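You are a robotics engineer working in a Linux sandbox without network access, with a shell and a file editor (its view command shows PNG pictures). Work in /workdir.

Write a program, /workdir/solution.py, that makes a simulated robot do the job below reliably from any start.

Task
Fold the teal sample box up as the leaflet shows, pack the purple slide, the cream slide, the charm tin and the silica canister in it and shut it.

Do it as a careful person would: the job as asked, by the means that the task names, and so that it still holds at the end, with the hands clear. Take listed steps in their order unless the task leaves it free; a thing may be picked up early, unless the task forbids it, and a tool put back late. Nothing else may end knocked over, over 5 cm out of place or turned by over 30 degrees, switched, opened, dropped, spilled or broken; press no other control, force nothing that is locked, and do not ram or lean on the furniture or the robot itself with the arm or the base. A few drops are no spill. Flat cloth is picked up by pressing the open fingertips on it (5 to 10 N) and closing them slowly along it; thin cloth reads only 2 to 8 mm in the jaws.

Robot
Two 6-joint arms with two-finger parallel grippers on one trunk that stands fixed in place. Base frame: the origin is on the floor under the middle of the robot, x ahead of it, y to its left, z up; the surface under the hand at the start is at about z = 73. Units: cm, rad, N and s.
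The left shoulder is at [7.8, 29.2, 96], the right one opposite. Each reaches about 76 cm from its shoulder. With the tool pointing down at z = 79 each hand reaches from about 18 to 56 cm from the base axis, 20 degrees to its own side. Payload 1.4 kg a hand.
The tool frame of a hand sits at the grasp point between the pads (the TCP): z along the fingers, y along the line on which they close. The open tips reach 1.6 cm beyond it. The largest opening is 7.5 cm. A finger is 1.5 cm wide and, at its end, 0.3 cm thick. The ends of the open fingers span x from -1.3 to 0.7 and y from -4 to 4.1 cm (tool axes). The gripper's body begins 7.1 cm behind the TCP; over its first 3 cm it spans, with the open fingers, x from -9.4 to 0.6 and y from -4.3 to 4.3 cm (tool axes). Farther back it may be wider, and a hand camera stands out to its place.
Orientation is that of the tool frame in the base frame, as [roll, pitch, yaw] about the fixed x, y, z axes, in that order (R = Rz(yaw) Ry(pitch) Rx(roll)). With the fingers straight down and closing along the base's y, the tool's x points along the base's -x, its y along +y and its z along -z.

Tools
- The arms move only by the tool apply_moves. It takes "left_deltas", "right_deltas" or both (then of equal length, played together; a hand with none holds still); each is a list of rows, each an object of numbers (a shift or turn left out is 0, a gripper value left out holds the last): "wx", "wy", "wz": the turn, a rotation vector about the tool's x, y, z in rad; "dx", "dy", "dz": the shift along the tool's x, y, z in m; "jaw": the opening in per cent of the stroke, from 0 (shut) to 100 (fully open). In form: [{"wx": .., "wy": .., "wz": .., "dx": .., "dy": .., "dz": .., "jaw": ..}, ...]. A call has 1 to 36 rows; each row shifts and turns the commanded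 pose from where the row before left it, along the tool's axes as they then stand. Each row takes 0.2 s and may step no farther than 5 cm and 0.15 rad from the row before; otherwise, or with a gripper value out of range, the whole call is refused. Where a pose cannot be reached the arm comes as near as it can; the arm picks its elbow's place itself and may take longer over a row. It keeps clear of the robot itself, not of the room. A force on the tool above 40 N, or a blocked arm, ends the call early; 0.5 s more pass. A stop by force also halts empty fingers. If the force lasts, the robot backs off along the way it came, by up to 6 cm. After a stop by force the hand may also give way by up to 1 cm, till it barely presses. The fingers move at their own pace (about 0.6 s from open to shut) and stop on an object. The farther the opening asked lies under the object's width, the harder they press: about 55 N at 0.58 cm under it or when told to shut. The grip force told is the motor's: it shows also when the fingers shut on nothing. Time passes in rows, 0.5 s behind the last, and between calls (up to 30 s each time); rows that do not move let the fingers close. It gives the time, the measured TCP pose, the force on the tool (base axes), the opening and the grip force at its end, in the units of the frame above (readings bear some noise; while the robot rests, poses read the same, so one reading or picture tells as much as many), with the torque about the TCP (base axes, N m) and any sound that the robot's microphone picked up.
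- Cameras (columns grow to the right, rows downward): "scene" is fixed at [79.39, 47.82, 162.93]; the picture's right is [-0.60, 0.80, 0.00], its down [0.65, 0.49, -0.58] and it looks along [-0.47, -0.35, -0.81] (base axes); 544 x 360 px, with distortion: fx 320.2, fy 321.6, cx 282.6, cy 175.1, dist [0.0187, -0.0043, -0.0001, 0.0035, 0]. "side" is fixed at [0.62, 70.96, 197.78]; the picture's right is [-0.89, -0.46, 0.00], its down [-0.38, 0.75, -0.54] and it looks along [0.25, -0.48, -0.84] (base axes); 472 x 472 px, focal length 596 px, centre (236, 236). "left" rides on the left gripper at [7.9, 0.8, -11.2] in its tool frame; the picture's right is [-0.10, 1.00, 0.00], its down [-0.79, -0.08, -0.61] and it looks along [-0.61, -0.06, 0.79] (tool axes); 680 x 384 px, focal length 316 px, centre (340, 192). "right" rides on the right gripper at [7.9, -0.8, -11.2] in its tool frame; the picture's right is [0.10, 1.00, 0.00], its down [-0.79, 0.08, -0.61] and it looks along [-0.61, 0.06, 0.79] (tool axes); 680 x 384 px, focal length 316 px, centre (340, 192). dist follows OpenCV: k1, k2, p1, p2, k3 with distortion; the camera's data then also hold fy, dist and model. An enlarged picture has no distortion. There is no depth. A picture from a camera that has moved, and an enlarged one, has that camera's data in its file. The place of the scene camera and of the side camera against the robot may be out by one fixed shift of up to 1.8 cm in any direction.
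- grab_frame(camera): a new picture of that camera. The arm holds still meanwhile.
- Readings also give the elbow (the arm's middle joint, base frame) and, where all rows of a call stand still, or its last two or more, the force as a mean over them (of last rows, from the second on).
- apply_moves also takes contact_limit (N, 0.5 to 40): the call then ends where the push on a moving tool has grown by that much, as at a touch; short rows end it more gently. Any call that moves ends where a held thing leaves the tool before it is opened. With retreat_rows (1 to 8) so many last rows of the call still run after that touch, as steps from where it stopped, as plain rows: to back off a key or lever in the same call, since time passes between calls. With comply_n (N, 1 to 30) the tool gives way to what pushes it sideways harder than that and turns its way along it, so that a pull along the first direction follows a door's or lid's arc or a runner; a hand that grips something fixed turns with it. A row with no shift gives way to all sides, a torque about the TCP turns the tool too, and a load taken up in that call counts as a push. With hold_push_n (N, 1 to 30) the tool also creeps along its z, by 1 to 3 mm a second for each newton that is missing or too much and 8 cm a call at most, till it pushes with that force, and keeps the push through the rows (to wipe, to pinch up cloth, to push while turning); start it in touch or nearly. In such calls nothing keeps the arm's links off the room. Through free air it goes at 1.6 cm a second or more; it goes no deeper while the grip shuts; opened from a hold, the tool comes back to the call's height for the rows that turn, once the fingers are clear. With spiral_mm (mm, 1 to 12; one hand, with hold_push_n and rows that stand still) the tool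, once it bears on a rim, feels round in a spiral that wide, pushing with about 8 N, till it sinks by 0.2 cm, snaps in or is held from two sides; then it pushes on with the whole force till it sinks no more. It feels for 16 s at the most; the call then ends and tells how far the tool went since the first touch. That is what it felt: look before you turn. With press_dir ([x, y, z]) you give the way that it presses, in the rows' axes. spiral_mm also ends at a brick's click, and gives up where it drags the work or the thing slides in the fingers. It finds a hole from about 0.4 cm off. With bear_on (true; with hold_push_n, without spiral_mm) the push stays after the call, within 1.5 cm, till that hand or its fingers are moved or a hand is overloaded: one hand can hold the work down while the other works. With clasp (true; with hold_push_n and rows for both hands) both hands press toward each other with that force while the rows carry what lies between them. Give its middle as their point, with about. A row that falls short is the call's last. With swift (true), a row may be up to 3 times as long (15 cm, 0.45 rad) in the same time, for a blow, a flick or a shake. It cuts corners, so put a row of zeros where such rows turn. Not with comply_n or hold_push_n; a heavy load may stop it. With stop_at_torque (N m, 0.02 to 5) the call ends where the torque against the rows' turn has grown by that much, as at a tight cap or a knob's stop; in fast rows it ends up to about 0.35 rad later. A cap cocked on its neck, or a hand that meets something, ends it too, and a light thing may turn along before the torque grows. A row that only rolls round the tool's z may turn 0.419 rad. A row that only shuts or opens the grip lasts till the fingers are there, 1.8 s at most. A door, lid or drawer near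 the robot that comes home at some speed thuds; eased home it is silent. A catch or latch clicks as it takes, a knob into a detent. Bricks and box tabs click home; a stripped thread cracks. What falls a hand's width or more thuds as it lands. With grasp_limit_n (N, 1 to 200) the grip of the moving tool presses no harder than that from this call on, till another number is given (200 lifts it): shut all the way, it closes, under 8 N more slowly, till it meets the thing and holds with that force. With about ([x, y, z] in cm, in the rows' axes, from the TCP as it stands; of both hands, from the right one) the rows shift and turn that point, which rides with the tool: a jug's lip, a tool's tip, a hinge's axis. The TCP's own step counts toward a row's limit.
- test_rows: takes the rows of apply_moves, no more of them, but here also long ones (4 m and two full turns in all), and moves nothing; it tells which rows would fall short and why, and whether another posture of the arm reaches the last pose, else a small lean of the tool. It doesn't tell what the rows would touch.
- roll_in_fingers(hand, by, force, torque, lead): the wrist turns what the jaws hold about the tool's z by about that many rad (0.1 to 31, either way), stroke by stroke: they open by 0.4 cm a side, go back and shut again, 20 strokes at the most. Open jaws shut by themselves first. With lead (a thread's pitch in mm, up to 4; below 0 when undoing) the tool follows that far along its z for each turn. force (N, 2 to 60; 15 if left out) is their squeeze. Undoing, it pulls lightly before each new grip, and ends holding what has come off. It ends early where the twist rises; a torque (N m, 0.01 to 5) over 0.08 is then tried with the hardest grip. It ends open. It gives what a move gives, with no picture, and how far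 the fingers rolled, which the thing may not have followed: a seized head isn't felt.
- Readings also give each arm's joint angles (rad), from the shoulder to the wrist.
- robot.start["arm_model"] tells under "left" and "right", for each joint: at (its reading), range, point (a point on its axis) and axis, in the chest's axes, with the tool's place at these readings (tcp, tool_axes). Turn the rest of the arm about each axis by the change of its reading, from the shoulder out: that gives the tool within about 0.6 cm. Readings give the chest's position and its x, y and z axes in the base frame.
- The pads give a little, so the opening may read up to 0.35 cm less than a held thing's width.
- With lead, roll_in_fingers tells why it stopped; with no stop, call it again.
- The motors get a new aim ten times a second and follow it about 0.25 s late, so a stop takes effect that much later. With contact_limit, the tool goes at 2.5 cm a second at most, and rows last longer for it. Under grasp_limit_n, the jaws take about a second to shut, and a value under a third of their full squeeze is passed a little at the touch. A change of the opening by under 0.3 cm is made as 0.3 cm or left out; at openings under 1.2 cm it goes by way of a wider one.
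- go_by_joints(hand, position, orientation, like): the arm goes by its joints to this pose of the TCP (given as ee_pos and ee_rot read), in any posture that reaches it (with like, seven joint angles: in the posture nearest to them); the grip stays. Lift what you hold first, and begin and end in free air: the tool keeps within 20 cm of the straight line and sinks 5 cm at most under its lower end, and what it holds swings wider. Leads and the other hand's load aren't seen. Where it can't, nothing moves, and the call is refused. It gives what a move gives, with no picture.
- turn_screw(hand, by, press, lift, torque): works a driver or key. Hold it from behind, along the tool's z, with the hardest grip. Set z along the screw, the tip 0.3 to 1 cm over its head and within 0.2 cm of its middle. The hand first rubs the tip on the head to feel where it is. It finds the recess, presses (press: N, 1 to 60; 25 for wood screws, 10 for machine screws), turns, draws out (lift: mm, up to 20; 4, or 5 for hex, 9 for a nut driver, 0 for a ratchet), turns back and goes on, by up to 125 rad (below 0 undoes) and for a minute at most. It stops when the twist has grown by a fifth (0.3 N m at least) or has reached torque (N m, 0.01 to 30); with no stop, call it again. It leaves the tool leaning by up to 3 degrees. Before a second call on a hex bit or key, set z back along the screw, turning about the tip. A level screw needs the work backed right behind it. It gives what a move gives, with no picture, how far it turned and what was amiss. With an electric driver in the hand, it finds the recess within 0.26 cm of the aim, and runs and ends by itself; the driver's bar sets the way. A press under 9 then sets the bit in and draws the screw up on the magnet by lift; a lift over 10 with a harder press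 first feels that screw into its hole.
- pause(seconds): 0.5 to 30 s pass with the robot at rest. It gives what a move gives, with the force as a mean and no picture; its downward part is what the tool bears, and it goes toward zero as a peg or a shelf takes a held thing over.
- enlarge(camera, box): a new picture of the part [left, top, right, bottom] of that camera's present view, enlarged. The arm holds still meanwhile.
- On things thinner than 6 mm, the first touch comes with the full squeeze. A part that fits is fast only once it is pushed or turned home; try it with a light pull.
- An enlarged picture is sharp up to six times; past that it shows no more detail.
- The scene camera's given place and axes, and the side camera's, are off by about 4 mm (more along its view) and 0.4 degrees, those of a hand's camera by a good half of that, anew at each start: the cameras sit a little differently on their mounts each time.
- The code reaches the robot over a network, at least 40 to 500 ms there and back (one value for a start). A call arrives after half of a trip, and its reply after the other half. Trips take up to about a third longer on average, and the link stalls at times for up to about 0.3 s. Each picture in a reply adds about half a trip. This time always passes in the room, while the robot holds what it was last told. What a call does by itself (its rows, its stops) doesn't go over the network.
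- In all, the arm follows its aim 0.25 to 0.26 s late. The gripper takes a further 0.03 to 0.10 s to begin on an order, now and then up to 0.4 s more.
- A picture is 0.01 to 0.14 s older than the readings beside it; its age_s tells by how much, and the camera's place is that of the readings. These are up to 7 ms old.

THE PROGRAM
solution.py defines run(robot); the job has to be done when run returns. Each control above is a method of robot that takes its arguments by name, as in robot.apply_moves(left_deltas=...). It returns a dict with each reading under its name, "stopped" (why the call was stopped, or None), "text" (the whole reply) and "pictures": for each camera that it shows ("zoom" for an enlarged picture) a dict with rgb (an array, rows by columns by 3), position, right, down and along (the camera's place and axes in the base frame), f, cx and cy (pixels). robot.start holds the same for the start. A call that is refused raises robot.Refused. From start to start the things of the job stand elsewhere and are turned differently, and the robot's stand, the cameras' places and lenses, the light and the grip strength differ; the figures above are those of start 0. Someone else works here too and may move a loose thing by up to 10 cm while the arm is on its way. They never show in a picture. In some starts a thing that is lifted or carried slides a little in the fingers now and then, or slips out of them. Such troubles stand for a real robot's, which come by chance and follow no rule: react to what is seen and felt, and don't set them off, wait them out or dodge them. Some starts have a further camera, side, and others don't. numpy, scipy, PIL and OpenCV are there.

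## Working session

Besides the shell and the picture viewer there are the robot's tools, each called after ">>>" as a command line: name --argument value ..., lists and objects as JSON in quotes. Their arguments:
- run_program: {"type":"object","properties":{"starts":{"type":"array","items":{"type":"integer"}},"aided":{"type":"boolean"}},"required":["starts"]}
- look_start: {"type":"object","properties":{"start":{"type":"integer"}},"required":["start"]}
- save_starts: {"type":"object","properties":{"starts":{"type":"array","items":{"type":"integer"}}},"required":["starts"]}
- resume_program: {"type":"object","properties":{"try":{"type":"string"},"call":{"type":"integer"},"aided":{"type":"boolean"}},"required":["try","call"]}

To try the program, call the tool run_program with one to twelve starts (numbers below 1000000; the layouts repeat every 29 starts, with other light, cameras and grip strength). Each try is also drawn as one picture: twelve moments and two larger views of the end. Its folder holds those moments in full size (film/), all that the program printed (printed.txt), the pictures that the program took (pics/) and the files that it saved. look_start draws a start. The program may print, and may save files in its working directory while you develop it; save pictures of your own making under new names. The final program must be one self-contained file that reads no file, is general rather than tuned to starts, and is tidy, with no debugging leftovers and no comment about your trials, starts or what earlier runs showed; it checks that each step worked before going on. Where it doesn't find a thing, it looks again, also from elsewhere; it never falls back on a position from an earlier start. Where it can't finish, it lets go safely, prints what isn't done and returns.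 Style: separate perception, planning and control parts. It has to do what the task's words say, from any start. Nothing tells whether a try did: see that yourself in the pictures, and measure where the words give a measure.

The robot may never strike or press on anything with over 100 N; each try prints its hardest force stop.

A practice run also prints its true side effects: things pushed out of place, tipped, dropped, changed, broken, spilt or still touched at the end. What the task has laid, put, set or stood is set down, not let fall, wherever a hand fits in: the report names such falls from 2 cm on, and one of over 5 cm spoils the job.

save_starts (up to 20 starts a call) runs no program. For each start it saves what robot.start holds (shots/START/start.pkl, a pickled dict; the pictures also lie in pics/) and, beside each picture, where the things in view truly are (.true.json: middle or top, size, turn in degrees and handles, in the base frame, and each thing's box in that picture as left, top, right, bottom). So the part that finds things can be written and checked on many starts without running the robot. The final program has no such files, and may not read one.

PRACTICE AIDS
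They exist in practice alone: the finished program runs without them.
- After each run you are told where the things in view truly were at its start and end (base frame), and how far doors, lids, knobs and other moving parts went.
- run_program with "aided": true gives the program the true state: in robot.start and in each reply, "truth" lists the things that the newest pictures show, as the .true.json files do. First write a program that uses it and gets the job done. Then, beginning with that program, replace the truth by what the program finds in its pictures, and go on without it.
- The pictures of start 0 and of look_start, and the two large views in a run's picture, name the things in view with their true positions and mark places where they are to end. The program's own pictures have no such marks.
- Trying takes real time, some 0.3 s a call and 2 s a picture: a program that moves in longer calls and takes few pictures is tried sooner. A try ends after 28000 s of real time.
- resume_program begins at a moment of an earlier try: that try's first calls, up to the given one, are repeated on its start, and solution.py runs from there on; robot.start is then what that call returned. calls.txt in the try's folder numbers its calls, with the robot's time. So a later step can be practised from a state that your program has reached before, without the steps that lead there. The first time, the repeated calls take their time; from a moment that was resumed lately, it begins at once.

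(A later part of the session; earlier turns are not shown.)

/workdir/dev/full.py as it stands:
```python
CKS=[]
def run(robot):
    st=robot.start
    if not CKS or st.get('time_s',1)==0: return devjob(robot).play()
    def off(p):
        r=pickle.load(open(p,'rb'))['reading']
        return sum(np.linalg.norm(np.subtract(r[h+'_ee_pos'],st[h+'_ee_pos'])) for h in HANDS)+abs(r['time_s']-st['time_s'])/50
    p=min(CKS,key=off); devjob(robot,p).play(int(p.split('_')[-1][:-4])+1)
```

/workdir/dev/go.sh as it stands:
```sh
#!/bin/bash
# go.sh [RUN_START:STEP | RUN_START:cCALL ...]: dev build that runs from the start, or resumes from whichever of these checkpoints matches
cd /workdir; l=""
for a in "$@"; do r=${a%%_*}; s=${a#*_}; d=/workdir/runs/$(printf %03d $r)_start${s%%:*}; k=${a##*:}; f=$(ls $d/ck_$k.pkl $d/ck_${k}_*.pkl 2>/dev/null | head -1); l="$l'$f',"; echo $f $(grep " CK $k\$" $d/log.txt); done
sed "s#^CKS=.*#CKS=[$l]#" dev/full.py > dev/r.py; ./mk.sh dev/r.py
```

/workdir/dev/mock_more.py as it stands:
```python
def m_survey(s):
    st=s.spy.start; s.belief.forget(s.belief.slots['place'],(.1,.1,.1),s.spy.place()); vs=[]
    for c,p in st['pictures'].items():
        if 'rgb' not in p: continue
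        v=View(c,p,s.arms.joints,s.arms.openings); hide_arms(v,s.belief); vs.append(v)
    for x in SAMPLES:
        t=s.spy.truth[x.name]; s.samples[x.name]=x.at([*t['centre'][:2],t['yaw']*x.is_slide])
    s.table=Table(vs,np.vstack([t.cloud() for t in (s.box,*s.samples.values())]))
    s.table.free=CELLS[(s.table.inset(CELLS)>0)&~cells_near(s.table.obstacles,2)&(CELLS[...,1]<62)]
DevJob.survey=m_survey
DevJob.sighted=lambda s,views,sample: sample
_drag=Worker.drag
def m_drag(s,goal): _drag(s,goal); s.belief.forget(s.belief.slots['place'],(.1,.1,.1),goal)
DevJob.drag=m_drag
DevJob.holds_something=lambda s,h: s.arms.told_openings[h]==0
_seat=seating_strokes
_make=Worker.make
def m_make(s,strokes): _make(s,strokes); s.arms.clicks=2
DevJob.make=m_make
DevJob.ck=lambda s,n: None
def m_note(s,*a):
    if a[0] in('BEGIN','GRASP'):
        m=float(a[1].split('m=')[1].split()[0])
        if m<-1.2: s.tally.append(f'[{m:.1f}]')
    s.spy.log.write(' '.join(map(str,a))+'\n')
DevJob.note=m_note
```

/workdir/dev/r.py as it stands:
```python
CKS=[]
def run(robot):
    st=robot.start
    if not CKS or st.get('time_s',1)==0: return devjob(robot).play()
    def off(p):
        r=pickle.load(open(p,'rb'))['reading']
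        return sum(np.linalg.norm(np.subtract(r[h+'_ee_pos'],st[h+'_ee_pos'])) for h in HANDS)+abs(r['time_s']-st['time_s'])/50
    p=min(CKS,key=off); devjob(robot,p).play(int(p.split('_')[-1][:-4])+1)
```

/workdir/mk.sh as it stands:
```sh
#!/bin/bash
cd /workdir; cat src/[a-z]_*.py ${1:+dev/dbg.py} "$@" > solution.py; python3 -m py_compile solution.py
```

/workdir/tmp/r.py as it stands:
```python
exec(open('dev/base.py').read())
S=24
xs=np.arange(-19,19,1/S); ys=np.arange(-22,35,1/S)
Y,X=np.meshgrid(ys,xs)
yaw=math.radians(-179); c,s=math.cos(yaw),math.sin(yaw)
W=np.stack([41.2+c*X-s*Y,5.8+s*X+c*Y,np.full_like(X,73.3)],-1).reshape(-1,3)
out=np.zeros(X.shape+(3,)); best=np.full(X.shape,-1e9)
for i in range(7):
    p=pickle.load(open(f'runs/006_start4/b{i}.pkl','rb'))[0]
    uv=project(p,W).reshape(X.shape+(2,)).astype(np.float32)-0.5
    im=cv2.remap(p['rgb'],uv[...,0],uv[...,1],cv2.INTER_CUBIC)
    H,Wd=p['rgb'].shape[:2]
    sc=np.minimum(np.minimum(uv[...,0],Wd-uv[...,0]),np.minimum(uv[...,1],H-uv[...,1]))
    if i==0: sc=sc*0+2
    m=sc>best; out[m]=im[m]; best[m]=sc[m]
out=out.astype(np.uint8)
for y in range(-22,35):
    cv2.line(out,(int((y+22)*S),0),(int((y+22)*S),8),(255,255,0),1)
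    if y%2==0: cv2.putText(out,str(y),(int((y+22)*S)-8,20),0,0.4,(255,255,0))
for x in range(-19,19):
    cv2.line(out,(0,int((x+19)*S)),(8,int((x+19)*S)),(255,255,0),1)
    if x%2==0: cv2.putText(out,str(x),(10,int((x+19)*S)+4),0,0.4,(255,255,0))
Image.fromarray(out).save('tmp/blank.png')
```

```bash
cd /workdir && for r in 109_start7 109_start9 109_start15 105_start5 105_start0 105_start8 109_start12 109_start14; do echo "== $r"; awk '/STEP the lid/{f=1} /TRY the flap/{f=0} f' runs/$r/log.txt | awk '/^[0-9]+ apply/{l=$0; getline n; if (b>0 && l !~ /XX/ && (l ~ /grasp_limit/ )) print l " ||" n; next} /TRY the wing. cannot/{b=1; print; next} /TRY/{b=0} /BEGIN/{if(b)print} /LOOK/{if(b)print}' | sed -E "s/apply_moves \[[^]]*\]//; s/front=.*be-=[0-9?]*//; s/None//; s/\?//g; s/\[\] //; s/  +/ /g; s/## //; s/\(hand on.*one//; s/top8.*//" | cut -c1-170 | head -24; done
```

```text
== 109_start7
374 TRY the wing- cannot be raised ('wing-',) 1
376 BEGIN right m=-0.13 p=[-12.6 23.1 2.0] z=[0.03 0.27 -0.96] x=[0.01 -0.96 -0.27]
378 LOOK right 1.00 n65 err[-1.4 0.9 1.3] 
380 [43.0 5.9 180.0] w-=18 || l gap 0.1 1d F[0.6 1.1 -0.9] w7.5 | r gap 9.9 14d F[2.8 -0.7 22.2] w6.36
381 stopped in row 11 (right hand): the arm was blocked  [43.0 5.9 180.0] w-=15 || l gap 0.2 1d F[0.9 0.3 0.2] w7.5 | r gap 11.1 20d F[1.5 0.3 14.3] w1.54
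384 [43.0 5.9 180.0] w-=15 || l gap 0.0 0d F[-0.0 -0.5 0.1] w7.5 | r gap 0.1 0d F[1.4 0.4 0.0] w1.18
391 LOOK right 0.98 n157 err[-1.5 0.9 1.0] 
394 BEGIN left m=0.00 p=[-0.0 10.7 1.9] z=[0.01 0.50 -0.87] x=[-0.01 -0.87 -0.50]
396 LOOK left 0.98 n137 err[-1.6 0.9 1.2] 
397 BEGIN right m=-0.43 p=[-10.9 21.3 1.9] z=[0.00 -0.49 -0.87] x=[0.00 -0.87 0.49]
400 LOOK right 0.92 n49 err[-1.5 0.9 1.2] 
415 LOOK right 0.96 n131 err[-1.4 0.9 1.0] 
415 TRY the wing+ cannot be raised ('wing+',) 1
== 109_start9
398 TRY the wing- cannot be raised ('wing-',) 1
400 BEGIN right m=-0.20 p=[-12.6 22.5 1.8] z=[0.03 0.01 -1.00] x=[-0.00 -1.00 -0.01]
402 LOOK right 1.00 n65 err[-0.5 -0.1 0.1] 
404 [44.3 6.7 179.0] || l gap 0.4 0d F[2.5 -0.1 -0.2] w7.48 | r gap 10.7 17d F[2.6 0.2 19.9] w1.95
405 stopped in row 10 (right hand): the arm was blocked  [44.4 6.6 179.0] || l gap 0.4 0d F[0.9 0.3 0.2] w7.48 | r gap 11.4 21d F[3.9 1.2 10.7] w0.0
408 [44.3 6.7 179.0] || l gap 0.0 0d F[0.2 0.1 -0.1] w7.48 | r gap 0.5 1d F[-0.1 0.2 1.1] w1.19
414 LOOK right 0.96 n131 err[-0.5 0.1 -0.2] 
414 TRY the wing- cannot be raised ('wing-',) 2
415 BEGIN right m=-0.40 p=[-12.6 22.9 1.9] z=[0.03 -0.25 -0.97] x=[0.01 0.97 -0.25]
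417 LOOK right 0.86 n106 err[-0.4 0.0 -0.2] 
419 [44.3 6.7 179.0] w-=17 || l gap 0.0 0d F[0.1 0.2 0.3] w7.48 | r gap 10.9 16d F[2.3 0.9 20.6] w6.17
420 [44.3 6.6 179.0] w-=10 || l gap 0.0 0d F[-0.1 -0.1 -0.1] w7.48 | r gap 10.6 18d F[2.4 0.9 12.0] w2.37
421 [44.1 6.7 178.0] w-=10 || l gap 0.0 0d F[0.0 -0.8 -0.6] w7.48 | r gap 0.5 1d F[-10.5 -1.4 0.0] w6.57
424 LOOK right 0.98 n128 err[-0.6 0.1 0.0] 
426 BEGIN left m=0.00 p=[0.0 10.7 1.9] z=[-0.02 0.50 -0.87] x=[0.03 -0.87 -0.50]
428 LOOK left 0.98 n136 err[-0.7 0.1 0.1] 
429 BEGIN right m=-0.43 p=[-11.0 21.3 1.9] z=[0.00 -0.50 -0.87] x=[0.00 -0.87 0.50]
432 LOOK right 0.93 n50 err[-0.7 0.1 0.1] 
447 LOOK right 0.96 n130 err[-0.6 0.0 -0.1] 
447 TRY the wing+ cannot be raised ('wing+',) 1
448 BEGIN right m=-0.07 p=[12.6 22.9 1.9] z=[-0.03 -0.25 -0.97] x=[-0.01 0.97 -0.25]
450 LOOK right 0.89 n119 err[-0.6 0.1 -0.2] 
452 [44.1 6.7 178.0] w+=16 w-=96 || l gap 0.2 1d F[0.3 0.6 0.0] w7.48 | r gap 3.8 6d F[-2.6 0.4 22.5] w5.28
453 [44.1 6.7 178.0] w+=13 w-=96 || l gap 0.2 1d F[0.3 -0.1 0.1] w7.48 | r gap 3.8 6d F[-2.2 -0.8 15.8] w3.31
== 109_start15
331 TRY the wing- cannot be raised ('wing-',) 1
333 BEGIN right m=-0.20 p=[-12.6 21.5 1.8] z=[0.03 0.01 -1.00] x=[0.00 -1.00 -0.01]
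335 LOOK right 1.00 n63 err[-0.4 1.0 2.2] 
337 [43.7 6.5 178.0] || l gap 0.2 0d F[0.8 -0.7 0.8] w7.49 | r gap 10.8 17d F[1.7 0.2 23.4] w1.86
338 [43.8 6.5 178.0] || l gap 0.2 0d F[0.7 -0.3 0.3] w7.49 | r gap 10.4 18d F[0.6 0.0 15.3] w0.0
339 [43.4 6.8 176.0] || l gap 0.2 0d F[0.3 0.9 -0.5] w7.49 | r gap 0.5 0d F[-9.1 -1.1 -0.4] w6.65
342 LOOK right 0.96 n128 err[-0.5 0.9 1.7] 
342 TRY the wing- cannot be raised ('wing-',) 2
343 BEGIN right m=-0.12 p=[-12.6 20.9 1.9] z=[0.03 -0.25 -0.97] x=[0.01 0.97 -0.25]
345 LOOK right 0.92 n110 err[-0.2 1.0 1.4] inner96/90
347 [43.5 6.8 176.0] || l gap 0.1 0d F[0.6 -0.5 0.1] w7.49 | r gap 10.4 15d F[1.8 0.2 24.1] w2.85
348 stopped in row 11 (right hand): the arm was blocked  [43.7 6.7 176.0] || l gap 0.2 0d F[0.7 0.3 0.0] w7.49 | r gap 11.4 21d F[2.4 1.1 12.1] w0.0
351 [43.6 6.7 176.0] || l gap 0.0 0d F[0.0 -0.1 0.1] w7.49 | r gap 0.4 0d F[-0.3 -0.8 0.7] w1.18
358 LOOK right 0.96 n130 err[-0.4 1.1 1.5] 
358 TRY the wing- cannot be raised ('wing-',) 3
359 BEGIN right m=-0.43 p=[-12.6 23.1 2.0] z=[0.03 0.27 -0.96] x=[0.01 -0.96 -0.27]
361 LOOK right 1.00 n63 err[-0.3 1.1 1.6] 
363 [43.6 6.7 176.0] w-=17 || l gap 0.0 0d F[0.5 -0.6 -0.3] w7.49 | r gap 10.2 14d F[3.6 0.9 22.6] w6.08
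364 [43.6 6.6 176.0] w-=10 || l gap 0.0 0d F[0.0 -0.1 -0.1] w7.49 | r gap 10.4 18d F[-0.2 0.5 16.8] w2.13
365 [43.5 6.6 175.0] w-=10 || l gap 0.0 0d F[-0.4 0.1 0.1] w7.49 | r gap 0.1 1d F[-10.3 -2.9 -0.1] w6.65
368 LOOK right 0.96 n126 err[-0.4 1.1 2.0] 
370 BEGIN left m=0.00 p=[-0.1 10.9 1.9] z=[-0.22 -0.14 -0.97] x=[0.81 0.53 -0.26]
372 LOOK left 0.97 n148 err[-0.4 1.0 2.0] 
373 BEGIN right m=-0.27 p=[-11.2 21.3 2.6] z=[0.15 -0.49 -0.86] x=[-0.09 -0.87 0.48]
== 105_start5
367 TRY the wing- cannot be raised ('wing-',) 1
368 BEGIN right m=-0.20 p=[-12.6 22.9 1.9] z=[0.03 -0.25 -0.97] x=[0.01 0.97 -0.25]
371 LOOK right 0.91 n115 err[-1.0 0.0 -0.1] 
373 [44.3 6.9 179.0] w-=17 || l gap 0.2 1d F[0.4 0.1 0.4] w7.46 | r gap 10.9 16d F[2.4 1.0 22.7] w6.18
374 stopped in row 11 (right hand): the arm was blocked  [44.2 6.9 179.0] w-=12 || l gap 0.2 1d F[1.1 0.0 0.1] w7.46 | r gap 12.5 22d F[1.4 0.8 15.5] w2.62
377 [44.3 6.9 179.0] w-=12 || l gap 0.0 0d F[-0.1 -0.1 -0.1] w7.46 | r gap 0.4 1d F[-0.6 0.2 1.2] w1.22
383 LOOK right 0.99 n133 err[-1.1 -0.1 -0.2] 
385 BEGIN left m=-0.00 p=[0.0 10.7 1.9] z=[-0.01 0.50 -0.87] x=[0.02 -0.87 -0.50]
387 LOOK left 0.98 n135 err[-1.1 -0.0 -0.1] 
388 BEGIN right m=-0.43 p=[-11.0 21.3 1.9] z=[0.00 -0.50 -0.87] x=[-0.00 -0.87 0.50]
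391 LOOK right 0.91 n50 err[-1.1 0.0 0.0] 
406 LOOK right 0.91 n147 err[-1.2 -0.1 -0.0] 
406 TRY the wing+ cannot be raised ('wing+',) 1
407 BEGIN right m=-0.07 p=[12.6 22.9 1.9] z=[-0.03 -0.25 -0.97] x=[-0.01 0.97 -0.25]
410 LOOK right 0.87 n125 err[-1.2 0.0 -0.3] 
412 [44.2 6.9 179.0] w+=17 w-=95 || l gap 0.2 0d F[0.2 0.2 -0.2] w7.46 | r gap 4.1 6d F[-4.0 0.6 25.4] w5.82
413 [44.2 6.9 179.0] w+=12 w-=94 || l gap 0.2 0d F[0.6 -0.1 0.1] w7.46 | r gap 4.0 7d F[-1.5 0.2 16.5] w3.55
414 [44.3 6.9 179.0] w+=12 w-=94 || l gap 0.2 0d F[0.9 -0.5 -0.7] w7.46 | r gap 0.6 1d F[2.6 1.4 -1.4] w6.66
417 LOOK right 0.92 n272 err[-1.0 -0.0 0.1] 
419 BEGIN left m=0.00 p=[5.0 11.1 1.9] z=[-0.00 0.26 -0.97] x=[0.02 -0.97 -0.26]
421 LOOK left 0.99 n130 err[-1.1 0.0 0.1] 
422 BEGIN right m=-0.10 p=[11.5 23.3 3.1] z=[-0.30 -0.49 -0.82] x=[0.17 -0.87 0.46]
424 LOOK right 0.96 n85 err[-1.1 -0.0 0.0] 
434 LOOK right -1.00 n0 err[-1.3 -0.0 0.0] w+94/12
== 105_start0
361 TRY the wing- cannot be raised ('wing-',) 1
362 BEGIN right m=0.00 p=[-12.6 21.5 1.8] z=[0.03 0.01 -1.00] x=[0.00 1.00 0.01]
365 LOOK right 0.87 n97 err[0.1 -0.7 -1.4] 
367 [38.7 7.8 180.0] w-=17 || l gap 0.1 1d F[0.1 0.5 -0.4] w7.47 | r gap 8.9 12d F[2.3 1.7 23.9] w6.08
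368 [38.8 7.9 -180.0] w-=8 || l gap 0.1 1d F[0.8 0.0 0.2] w7.47 | r gap 8.6 15d F[-0.9 1.7 17.2] w2.57
369 [38.7 7.8 180.0] w-=8 || l gap 0.1 1d F[-0.3 -0.3 0.5] w7.47 | r gap 0.2 1d F[-7.6 -2.7 -0.4] w6.57
373 LOOK right 0.98 n128 err[-0.1 -0.6 -1.3] 
375 BEGIN left m=0.00 p=[5.0 15.7 1.9] z=[-0.01 0.50 -0.87] x=[0.02 -0.87 -0.50]
377 LOOK left 0.98 n111 err[-0.2 -0.6 -1.3] 
378 BEGIN right m=-0.17 p=[-11.2 23.5 2.5] z=[0.17 0.01 -0.98] x=[-0.00 -1.00 -0.01]
381 LOOK right 1.00 n73 err[-0.2 -0.5 -1.0] 
395 LOOK right 0.96 n134 err[-0.1 -0.6 -1.2] 
395 TRY the wing+ cannot be raised ('wing+',) 1
== 105_start8
328 TRY the wing- cannot be raised ('wing-',) 1
371 TRY the wing+ cannot be raised ('wing+',) 1
372 BEGIN right m=-0.25 p=[12.6 21.5 1.8] z=[-0.03 0.01 -1.00] x=[-0.00 1.00 0.01]
374 LOOK right 0.87 n86 err[0.4 -0.0 -0.2] 
376 [40.1 6.8 -179.0] w+=16 w-=90 || l gap 0.1 1d F[0.4 -0.3 0.2] w7.5 | r gap 3.4 5d F[-1.6 -0.4 22.5] w5.47
377 [40.1 6.8 -179.0] w+=34 w-=90 || l gap 0.1 1d F[0.8 0.0 0.2] w7.5 | r gap 4.4 6d F[-2.9 -0.8 16.7] w5.17
378 [40.1 6.8 -179.0] w+=12 w-=90 || l gap 0.1 1d F[1.4 1.0 0.8] w7.5 | r gap 0.2 0d F[3.3 2.9 -2.5] w6.57
381 LOOK right 0.88 n238 err[0.4 -0.1 -0.1] 
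383 BEGIN left m=0.00 p=[5.0 11.1 1.9] z=[0.00 0.26 -0.97] x=[-0.01 -0.97 -0.26]
385 LOOK left 0.97 n117 err[0.5 -0.0 -0.1] 
386 BEGIN right m=-0.11 p=[11.4 23.3 3.0] z=[-0.30 -0.50 -0.82] x=[0.17 -0.87 0.46]
388 LOOK right 0.92 n89 err[0.4 -0.0 -0.1] 
403 LOOK right 0.97 n309 err[0.5 -0.1 0.1] 
== 109_start12
379 TRY the wing- cannot be raised ('wing-',) 1
381 BEGIN right m=-0.18 p=[-12.6 21.9 1.9] z=[0.03 -0.25 -0.97] x=[0.01 0.97 -0.25]
383 LOOK right 0.82 n110 err[0.1 0.6 1.0] 
385 [42.8 7.1 179.0] w-=18 || l gap 0.2 1d F[1.1 0.6 0.0] w7.47 | r gap 11.1 16d F[2.9 0.4 25.3] w6.25
386 [42.8 7.0 179.0] w-=16 || l gap 0.2 1d F[0.9 -0.0 0.2] w7.47 | r gap 10.2 18d F[0.2 0.3 16.1] w0.42
387 [42.6 7.2 178.0] w-=16 || l gap 0.2 1d F[1.6 0.5 0.7] w7.47 | r gap 0.4 0d F[-5.3 -1.0 -0.4] w6.59
391 LOOK right 0.96 n129 err[0.1 0.4 0.2] 
393 BEGIN left m=0.00 p=[-0.1 10.9 1.9] z=[-0.22 -0.14 -0.97] x=[0.82 0.51 -0.26]
395 LOOK left 0.96 n150 err[0.2 0.4 -0.1] 
396 BEGIN right m=-0.31 p=[-11.0 21.3 2.5] z=[0.15 -0.49 -0.86] x=[-0.09 -0.87 0.49]
399 LOOK right 0.93 n65 err[0.3 0.4 0.3] inner96/92
414 LOOK right 0.95 n134 err[0.1 0.4 0.2] 
414 TRY the wing+ cannot be raised ('wing+',) 1
415 BEGIN right m=-0.13 p=[12.6 20.9 1.9] z=[-0.03 -0.25 -0.97] x=[-0.01 0.97 -0.25]
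417 LOOK right 0.92 n133 err[0.2 0.5 0.0] inner96/92
419 [42.6 7.2 178.0] w+=16 w-=94 || l gap 0.1 1d F[1.2 0.2 0.3] w7.47 | r gap 4.4 6d F[-3.0 -0.1 23.7] w5.4
420 [42.7 7.2 178.0] w+=36 w-=94 || l gap 0.1 1d F[0.7 0.1 -0.1] w7.47 | r gap 4.6 7d F[-0.5 0.7 16.9] w4.62
421 [42.7 7.2 178.0] w+=11 w-=94 || l gap 0.1 1d F[0.3 0.1 0.5] w7.47 | r gap 0.4 1d F[2.9 1.3 0.1] w6.61
424 LOOK right 0.96 n287 err[0.5 0.4 0.5] 
426 BEGIN left m=0.00 p=[5.0 11.1 1.9] z=[-0.01 0.26 -0.97] x=[0.02 -0.97 -0.26]
428 LOOK left 0.92 n121 err[0.4 0.6 0.5] 
429 BEGIN right m=-0.10 p=[11.6 23.3 3.1] z=[-0.30 -0.49 -0.82] x=[0.17 -0.87 0.46]
431 LOOK right 0.96 n90 err[0.3 0.6 0.6] inner97/92
445 LOOK right 0.94 n368 err[0.3 0.5 0.6] 
== 109_start14
362 TRY the wing- cannot be raised ('wing-',) 1
364 BEGIN right m=-0.21 p=[-12.6 23.5 1.8] z=[0.03 0.01 -1.00] x=[0.00 -1.00 -0.01]
366 LOOK right 1.00 n58 err[-0.1 -1.2 -1.5] 
368 [42.9 8.0 -177.0] w-=17 || l gap 0.2 1d F[1.2 -0.1 0.3] w7.5 | r gap 11.4 17d F[2.3 0.6 22.8] w6.15
369 [43.0 7.9 -177.0] w-=9 || l gap 0.2 1d F[0.7 -0.1 0.2] w7.5 | r gap 10.7 18d F[0.6 -0.1 16.1] w2.7
370 [42.9 7.9 -178.0] w-=9 || l gap 0.2 1d F[0.8 0.0 0.2] w7.5 | r gap 0.3 1d F[-10.0 -1.0 0.8] w6.66
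373 LOOK right 0.98 n125 err[-0.3 -1.1 -1.2] 
375 BEGIN left m=0.00 p=[-0.0 10.7 1.9] z=[0.01 0.50 -0.87] x=[-0.01 -0.87 -0.50]
377 LOOK left 0.96 n131 err[-0.2 -1.1 -1.2] 
378 BEGIN right m=-0.43 p=[-11.0 21.3 1.9] z=[-0.00 -0.49 -0.87] x=[0.00 -0.87 0.49]
380 LOOK right 0.92 n48 err[-0.2 -1.1 -1.1] inner96/93
394 LOOK right 0.97 n132 err[-0.1 -1.2 -1.3] 
394 TRY the wing+ cannot be raised ('wing+',) 1
395 BEGIN right m=-0.07 p=[12.6 22.9 1.9] z=[-0.03 -0.25 -0.97] x=[-0.01 0.97 -0.25]
397 LOOK right 0.91 n118 err[-0.3 -1.2 -1.4] 
399 [42.9 7.9 -178.0] w+=15 w-=96 || l gap 0.3 0d F[1.1 -0.5 0.8] w7.5 | r gap 3.8 5d F[-2.4 0.0 18.9] w5.37
400 [43.0 7.9 -177.0] w+=12 w-=95 || l gap 0.3 0d F[0.2 0.1 -0.1] w7.5 | r gap 3.9 6d F[-2.7 -0.8 13.2] w3.35
401 [43.0 7.9 -177.0] w+=12 w-=95 || l gap 0.3 0d F[0.5 0.5 -0.1] w7.5 | r gap 0.3 0d F[-3.1 -1.8 0.3] w6.6
404 LOOK right 0.94 n260 err[-0.2 -1.4 -2.0] 
406 BEGIN left m=0.00 p=[-0.1 11.1 1.9] z=[-0.13 0.23 -0.97] x=[0.47 -0.84 -0.26]
408 LOOK left 0.94 n134 err[-0.4 -1.2 -1.7] 
409 BEGIN right m=-0.05 p=[11.5 22.9 3.1] z=[-0.33 -0.25 -0.91] x=[0.09 -0.97 0.24]
411 LOOK right 1.00 n79 err[-0.4 -1.2 -1.8] inner97/93
426 LOOK right 0.96 n313 err[-0.0 -1.3 -1.9] 
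```

```bash
cd /workdir && dev/go.sh && timeout 550 python3 dev/mock.py 16 2>&1 | tail -15
```

```text
0 c0 [28.0 -74.5 0.0]
CRASH making room 3 Traceback (most recent call last):
  File "<string>", line 2620, in play
  File "<string>", line 2375, in make_room
  File "<string>", line 2366, in put_aside
  File "<string>", line 2221, in find
  File "<string>", line 2213, in search
  File "<string>", line 2151, in look_at
TypeError: mock_look() got an unexpected keyword argument 'otherwise'

mock 16 rows 20 0s
```

```bash
cd /workdir && cat dev/mock.py
```

```text
"""kinematic stub: python3 dev/mock.py START  runs solution.py's run() on it (no physics, no real pictures)"""
import sys,os,pickle,json,glob,time
sys.path.insert(0,'/workdir/tmp'); from lay import truth
exec(open(os.environ.get('SOL','/workdir/solution.py')).read())
class Stub:
    class Refused(Exception): pass
    def __init__(s,n):
        s.start=pickle.load(open(f'/workdir/shots/{n}/start.pkl','rb')); s.start['truth']=list(truth(n).values())
        s.b=Belief(s.start); s.P={h:read_pose(s.start,h) for h in HANDS}; s.w=dict.fromkeys(HANDS,7.5); s.rows=0
    def reading(s):
        r={'stopped':None,'text':''}
        for h in HANDS: r|={h+'_ee_pos':s.P[h][:3,3],h+'_ee_rot':Rotation.from_matrix(s.P[h][:3,:3]).as_euler('xyz'),h+'_gripper_width':s.w[h],h+'_ft_force':np.zeros(3),h+'_grasp_force':0}
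        return r
    def apply_moves(s,**k):
        for h in HANDS:
            rows=k.get(h+'_deltas') or []; assert len(rows)<=36; s.rows+=len(rows)
            for r in rows:
                d=np.array([r.get(x,0) for x in('dx','dy','dz')])*100; w=np.array([r.get(x,0) for x in('wx','wy','wz')])
                assert np.linalg.norm(d)<=5 and np.linalg.norm(w)<=.15,(d,w)
                s.P[h]=s.P[h]@pose(d,turned(w)); s.w[h]=r.get('jaw',s.w[h]/.075)*.075
                m=s.b.arms[h].solve(s.P[h])[1]
                if m<-0.005: print('MOCK out of reach',h,s.P[h][:3,3],m); return s.reading()|{'text':'out of reach'}
        return s.reading()
    def test_rows(s,**k):
        assert all(len(v)<=36 for v in k.values()); return {}
    def pause(s,**k): return s.reading()
    def grab_frame(s,camera):
        p=dict(s.start['pictures'][camera])
        if camera in HANDS:
            T=s.P[camera]@s.b.cameras[camera]; p|=dict(position=T[:3,3],right=T[:3,0],down=T[:3,1],along=T[:3,2])
        return {'pictures':{camera:p,'zoom':p}}
    def enlarge(s,camera,box): return s.grab_frame(camera)
class Any:
    fitting=np.ones(99)
    def share(s): return 1
    def shows(s,n): return True
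def mock_look(s,hand,anywhere=False):
    s.view=s.arms.view(hand); s.belief.locate(s.view)
    if anywhere: s.belief.forget(s.belief.slots['place'],(.1,.1,.1),s.spy.place())
    s.belief.expect(s.box.angles,.5)
    return Any()
DevJob.look=mock_look
if os.path.exists('/workdir/dev/mock_more.py'): exec(open('/workdir/dev/mock_more.py').read())
os.makedirs('/workdir/tmp/mock',exist_ok=True); os.chdir('/workdir/tmp/mock')
for n in map(int,sys.argv[1:]):
    t=time.time(); r=Stub(n); LAYOUT=n; run(r); print('mock',n,'rows',r.rows,f'{time.time()-t:.0f}s')
```

```bash
cd /workdir && sed -i 's/def mock_look(s,hand,anywhere=False):/def mock_look(s,hand,anywhere=False,otherwise=None):/' dev/mock.py && timeout 560 python3 dev/mock.py 16 2>&1 | tail -15 | cut -c1-200
```

```text
0 c0 [28.0 -74.5 0.0]
1 c36 purp>table crea>table
2 c128 box s-=10 s-=87 box s+=10 s+=87
3 c245 fe+=93 be+=93 fe-=93 be-=93 s+=88 s-=88
4 c334 inner=3 front=44 s+=88 s-=88 front=90 front=90
5 c445 w-=10 w-=94 w+=10 w+=94 flap=10 flap=54 back=33
6 c462 purp>box
7 c477 crea>box
8 c494 char>box
9 c510 sili>box
10 c543 lid=82 lid=93
END [42.7 -4.7 166.0]  purp[5.8 -36.5 2.2] crea[-9.7 -29.5 2.2] char[-16.0 35.8 1.1] sili[-4.0 43.1 1.5]
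mock 16 rows 5974 106s
```

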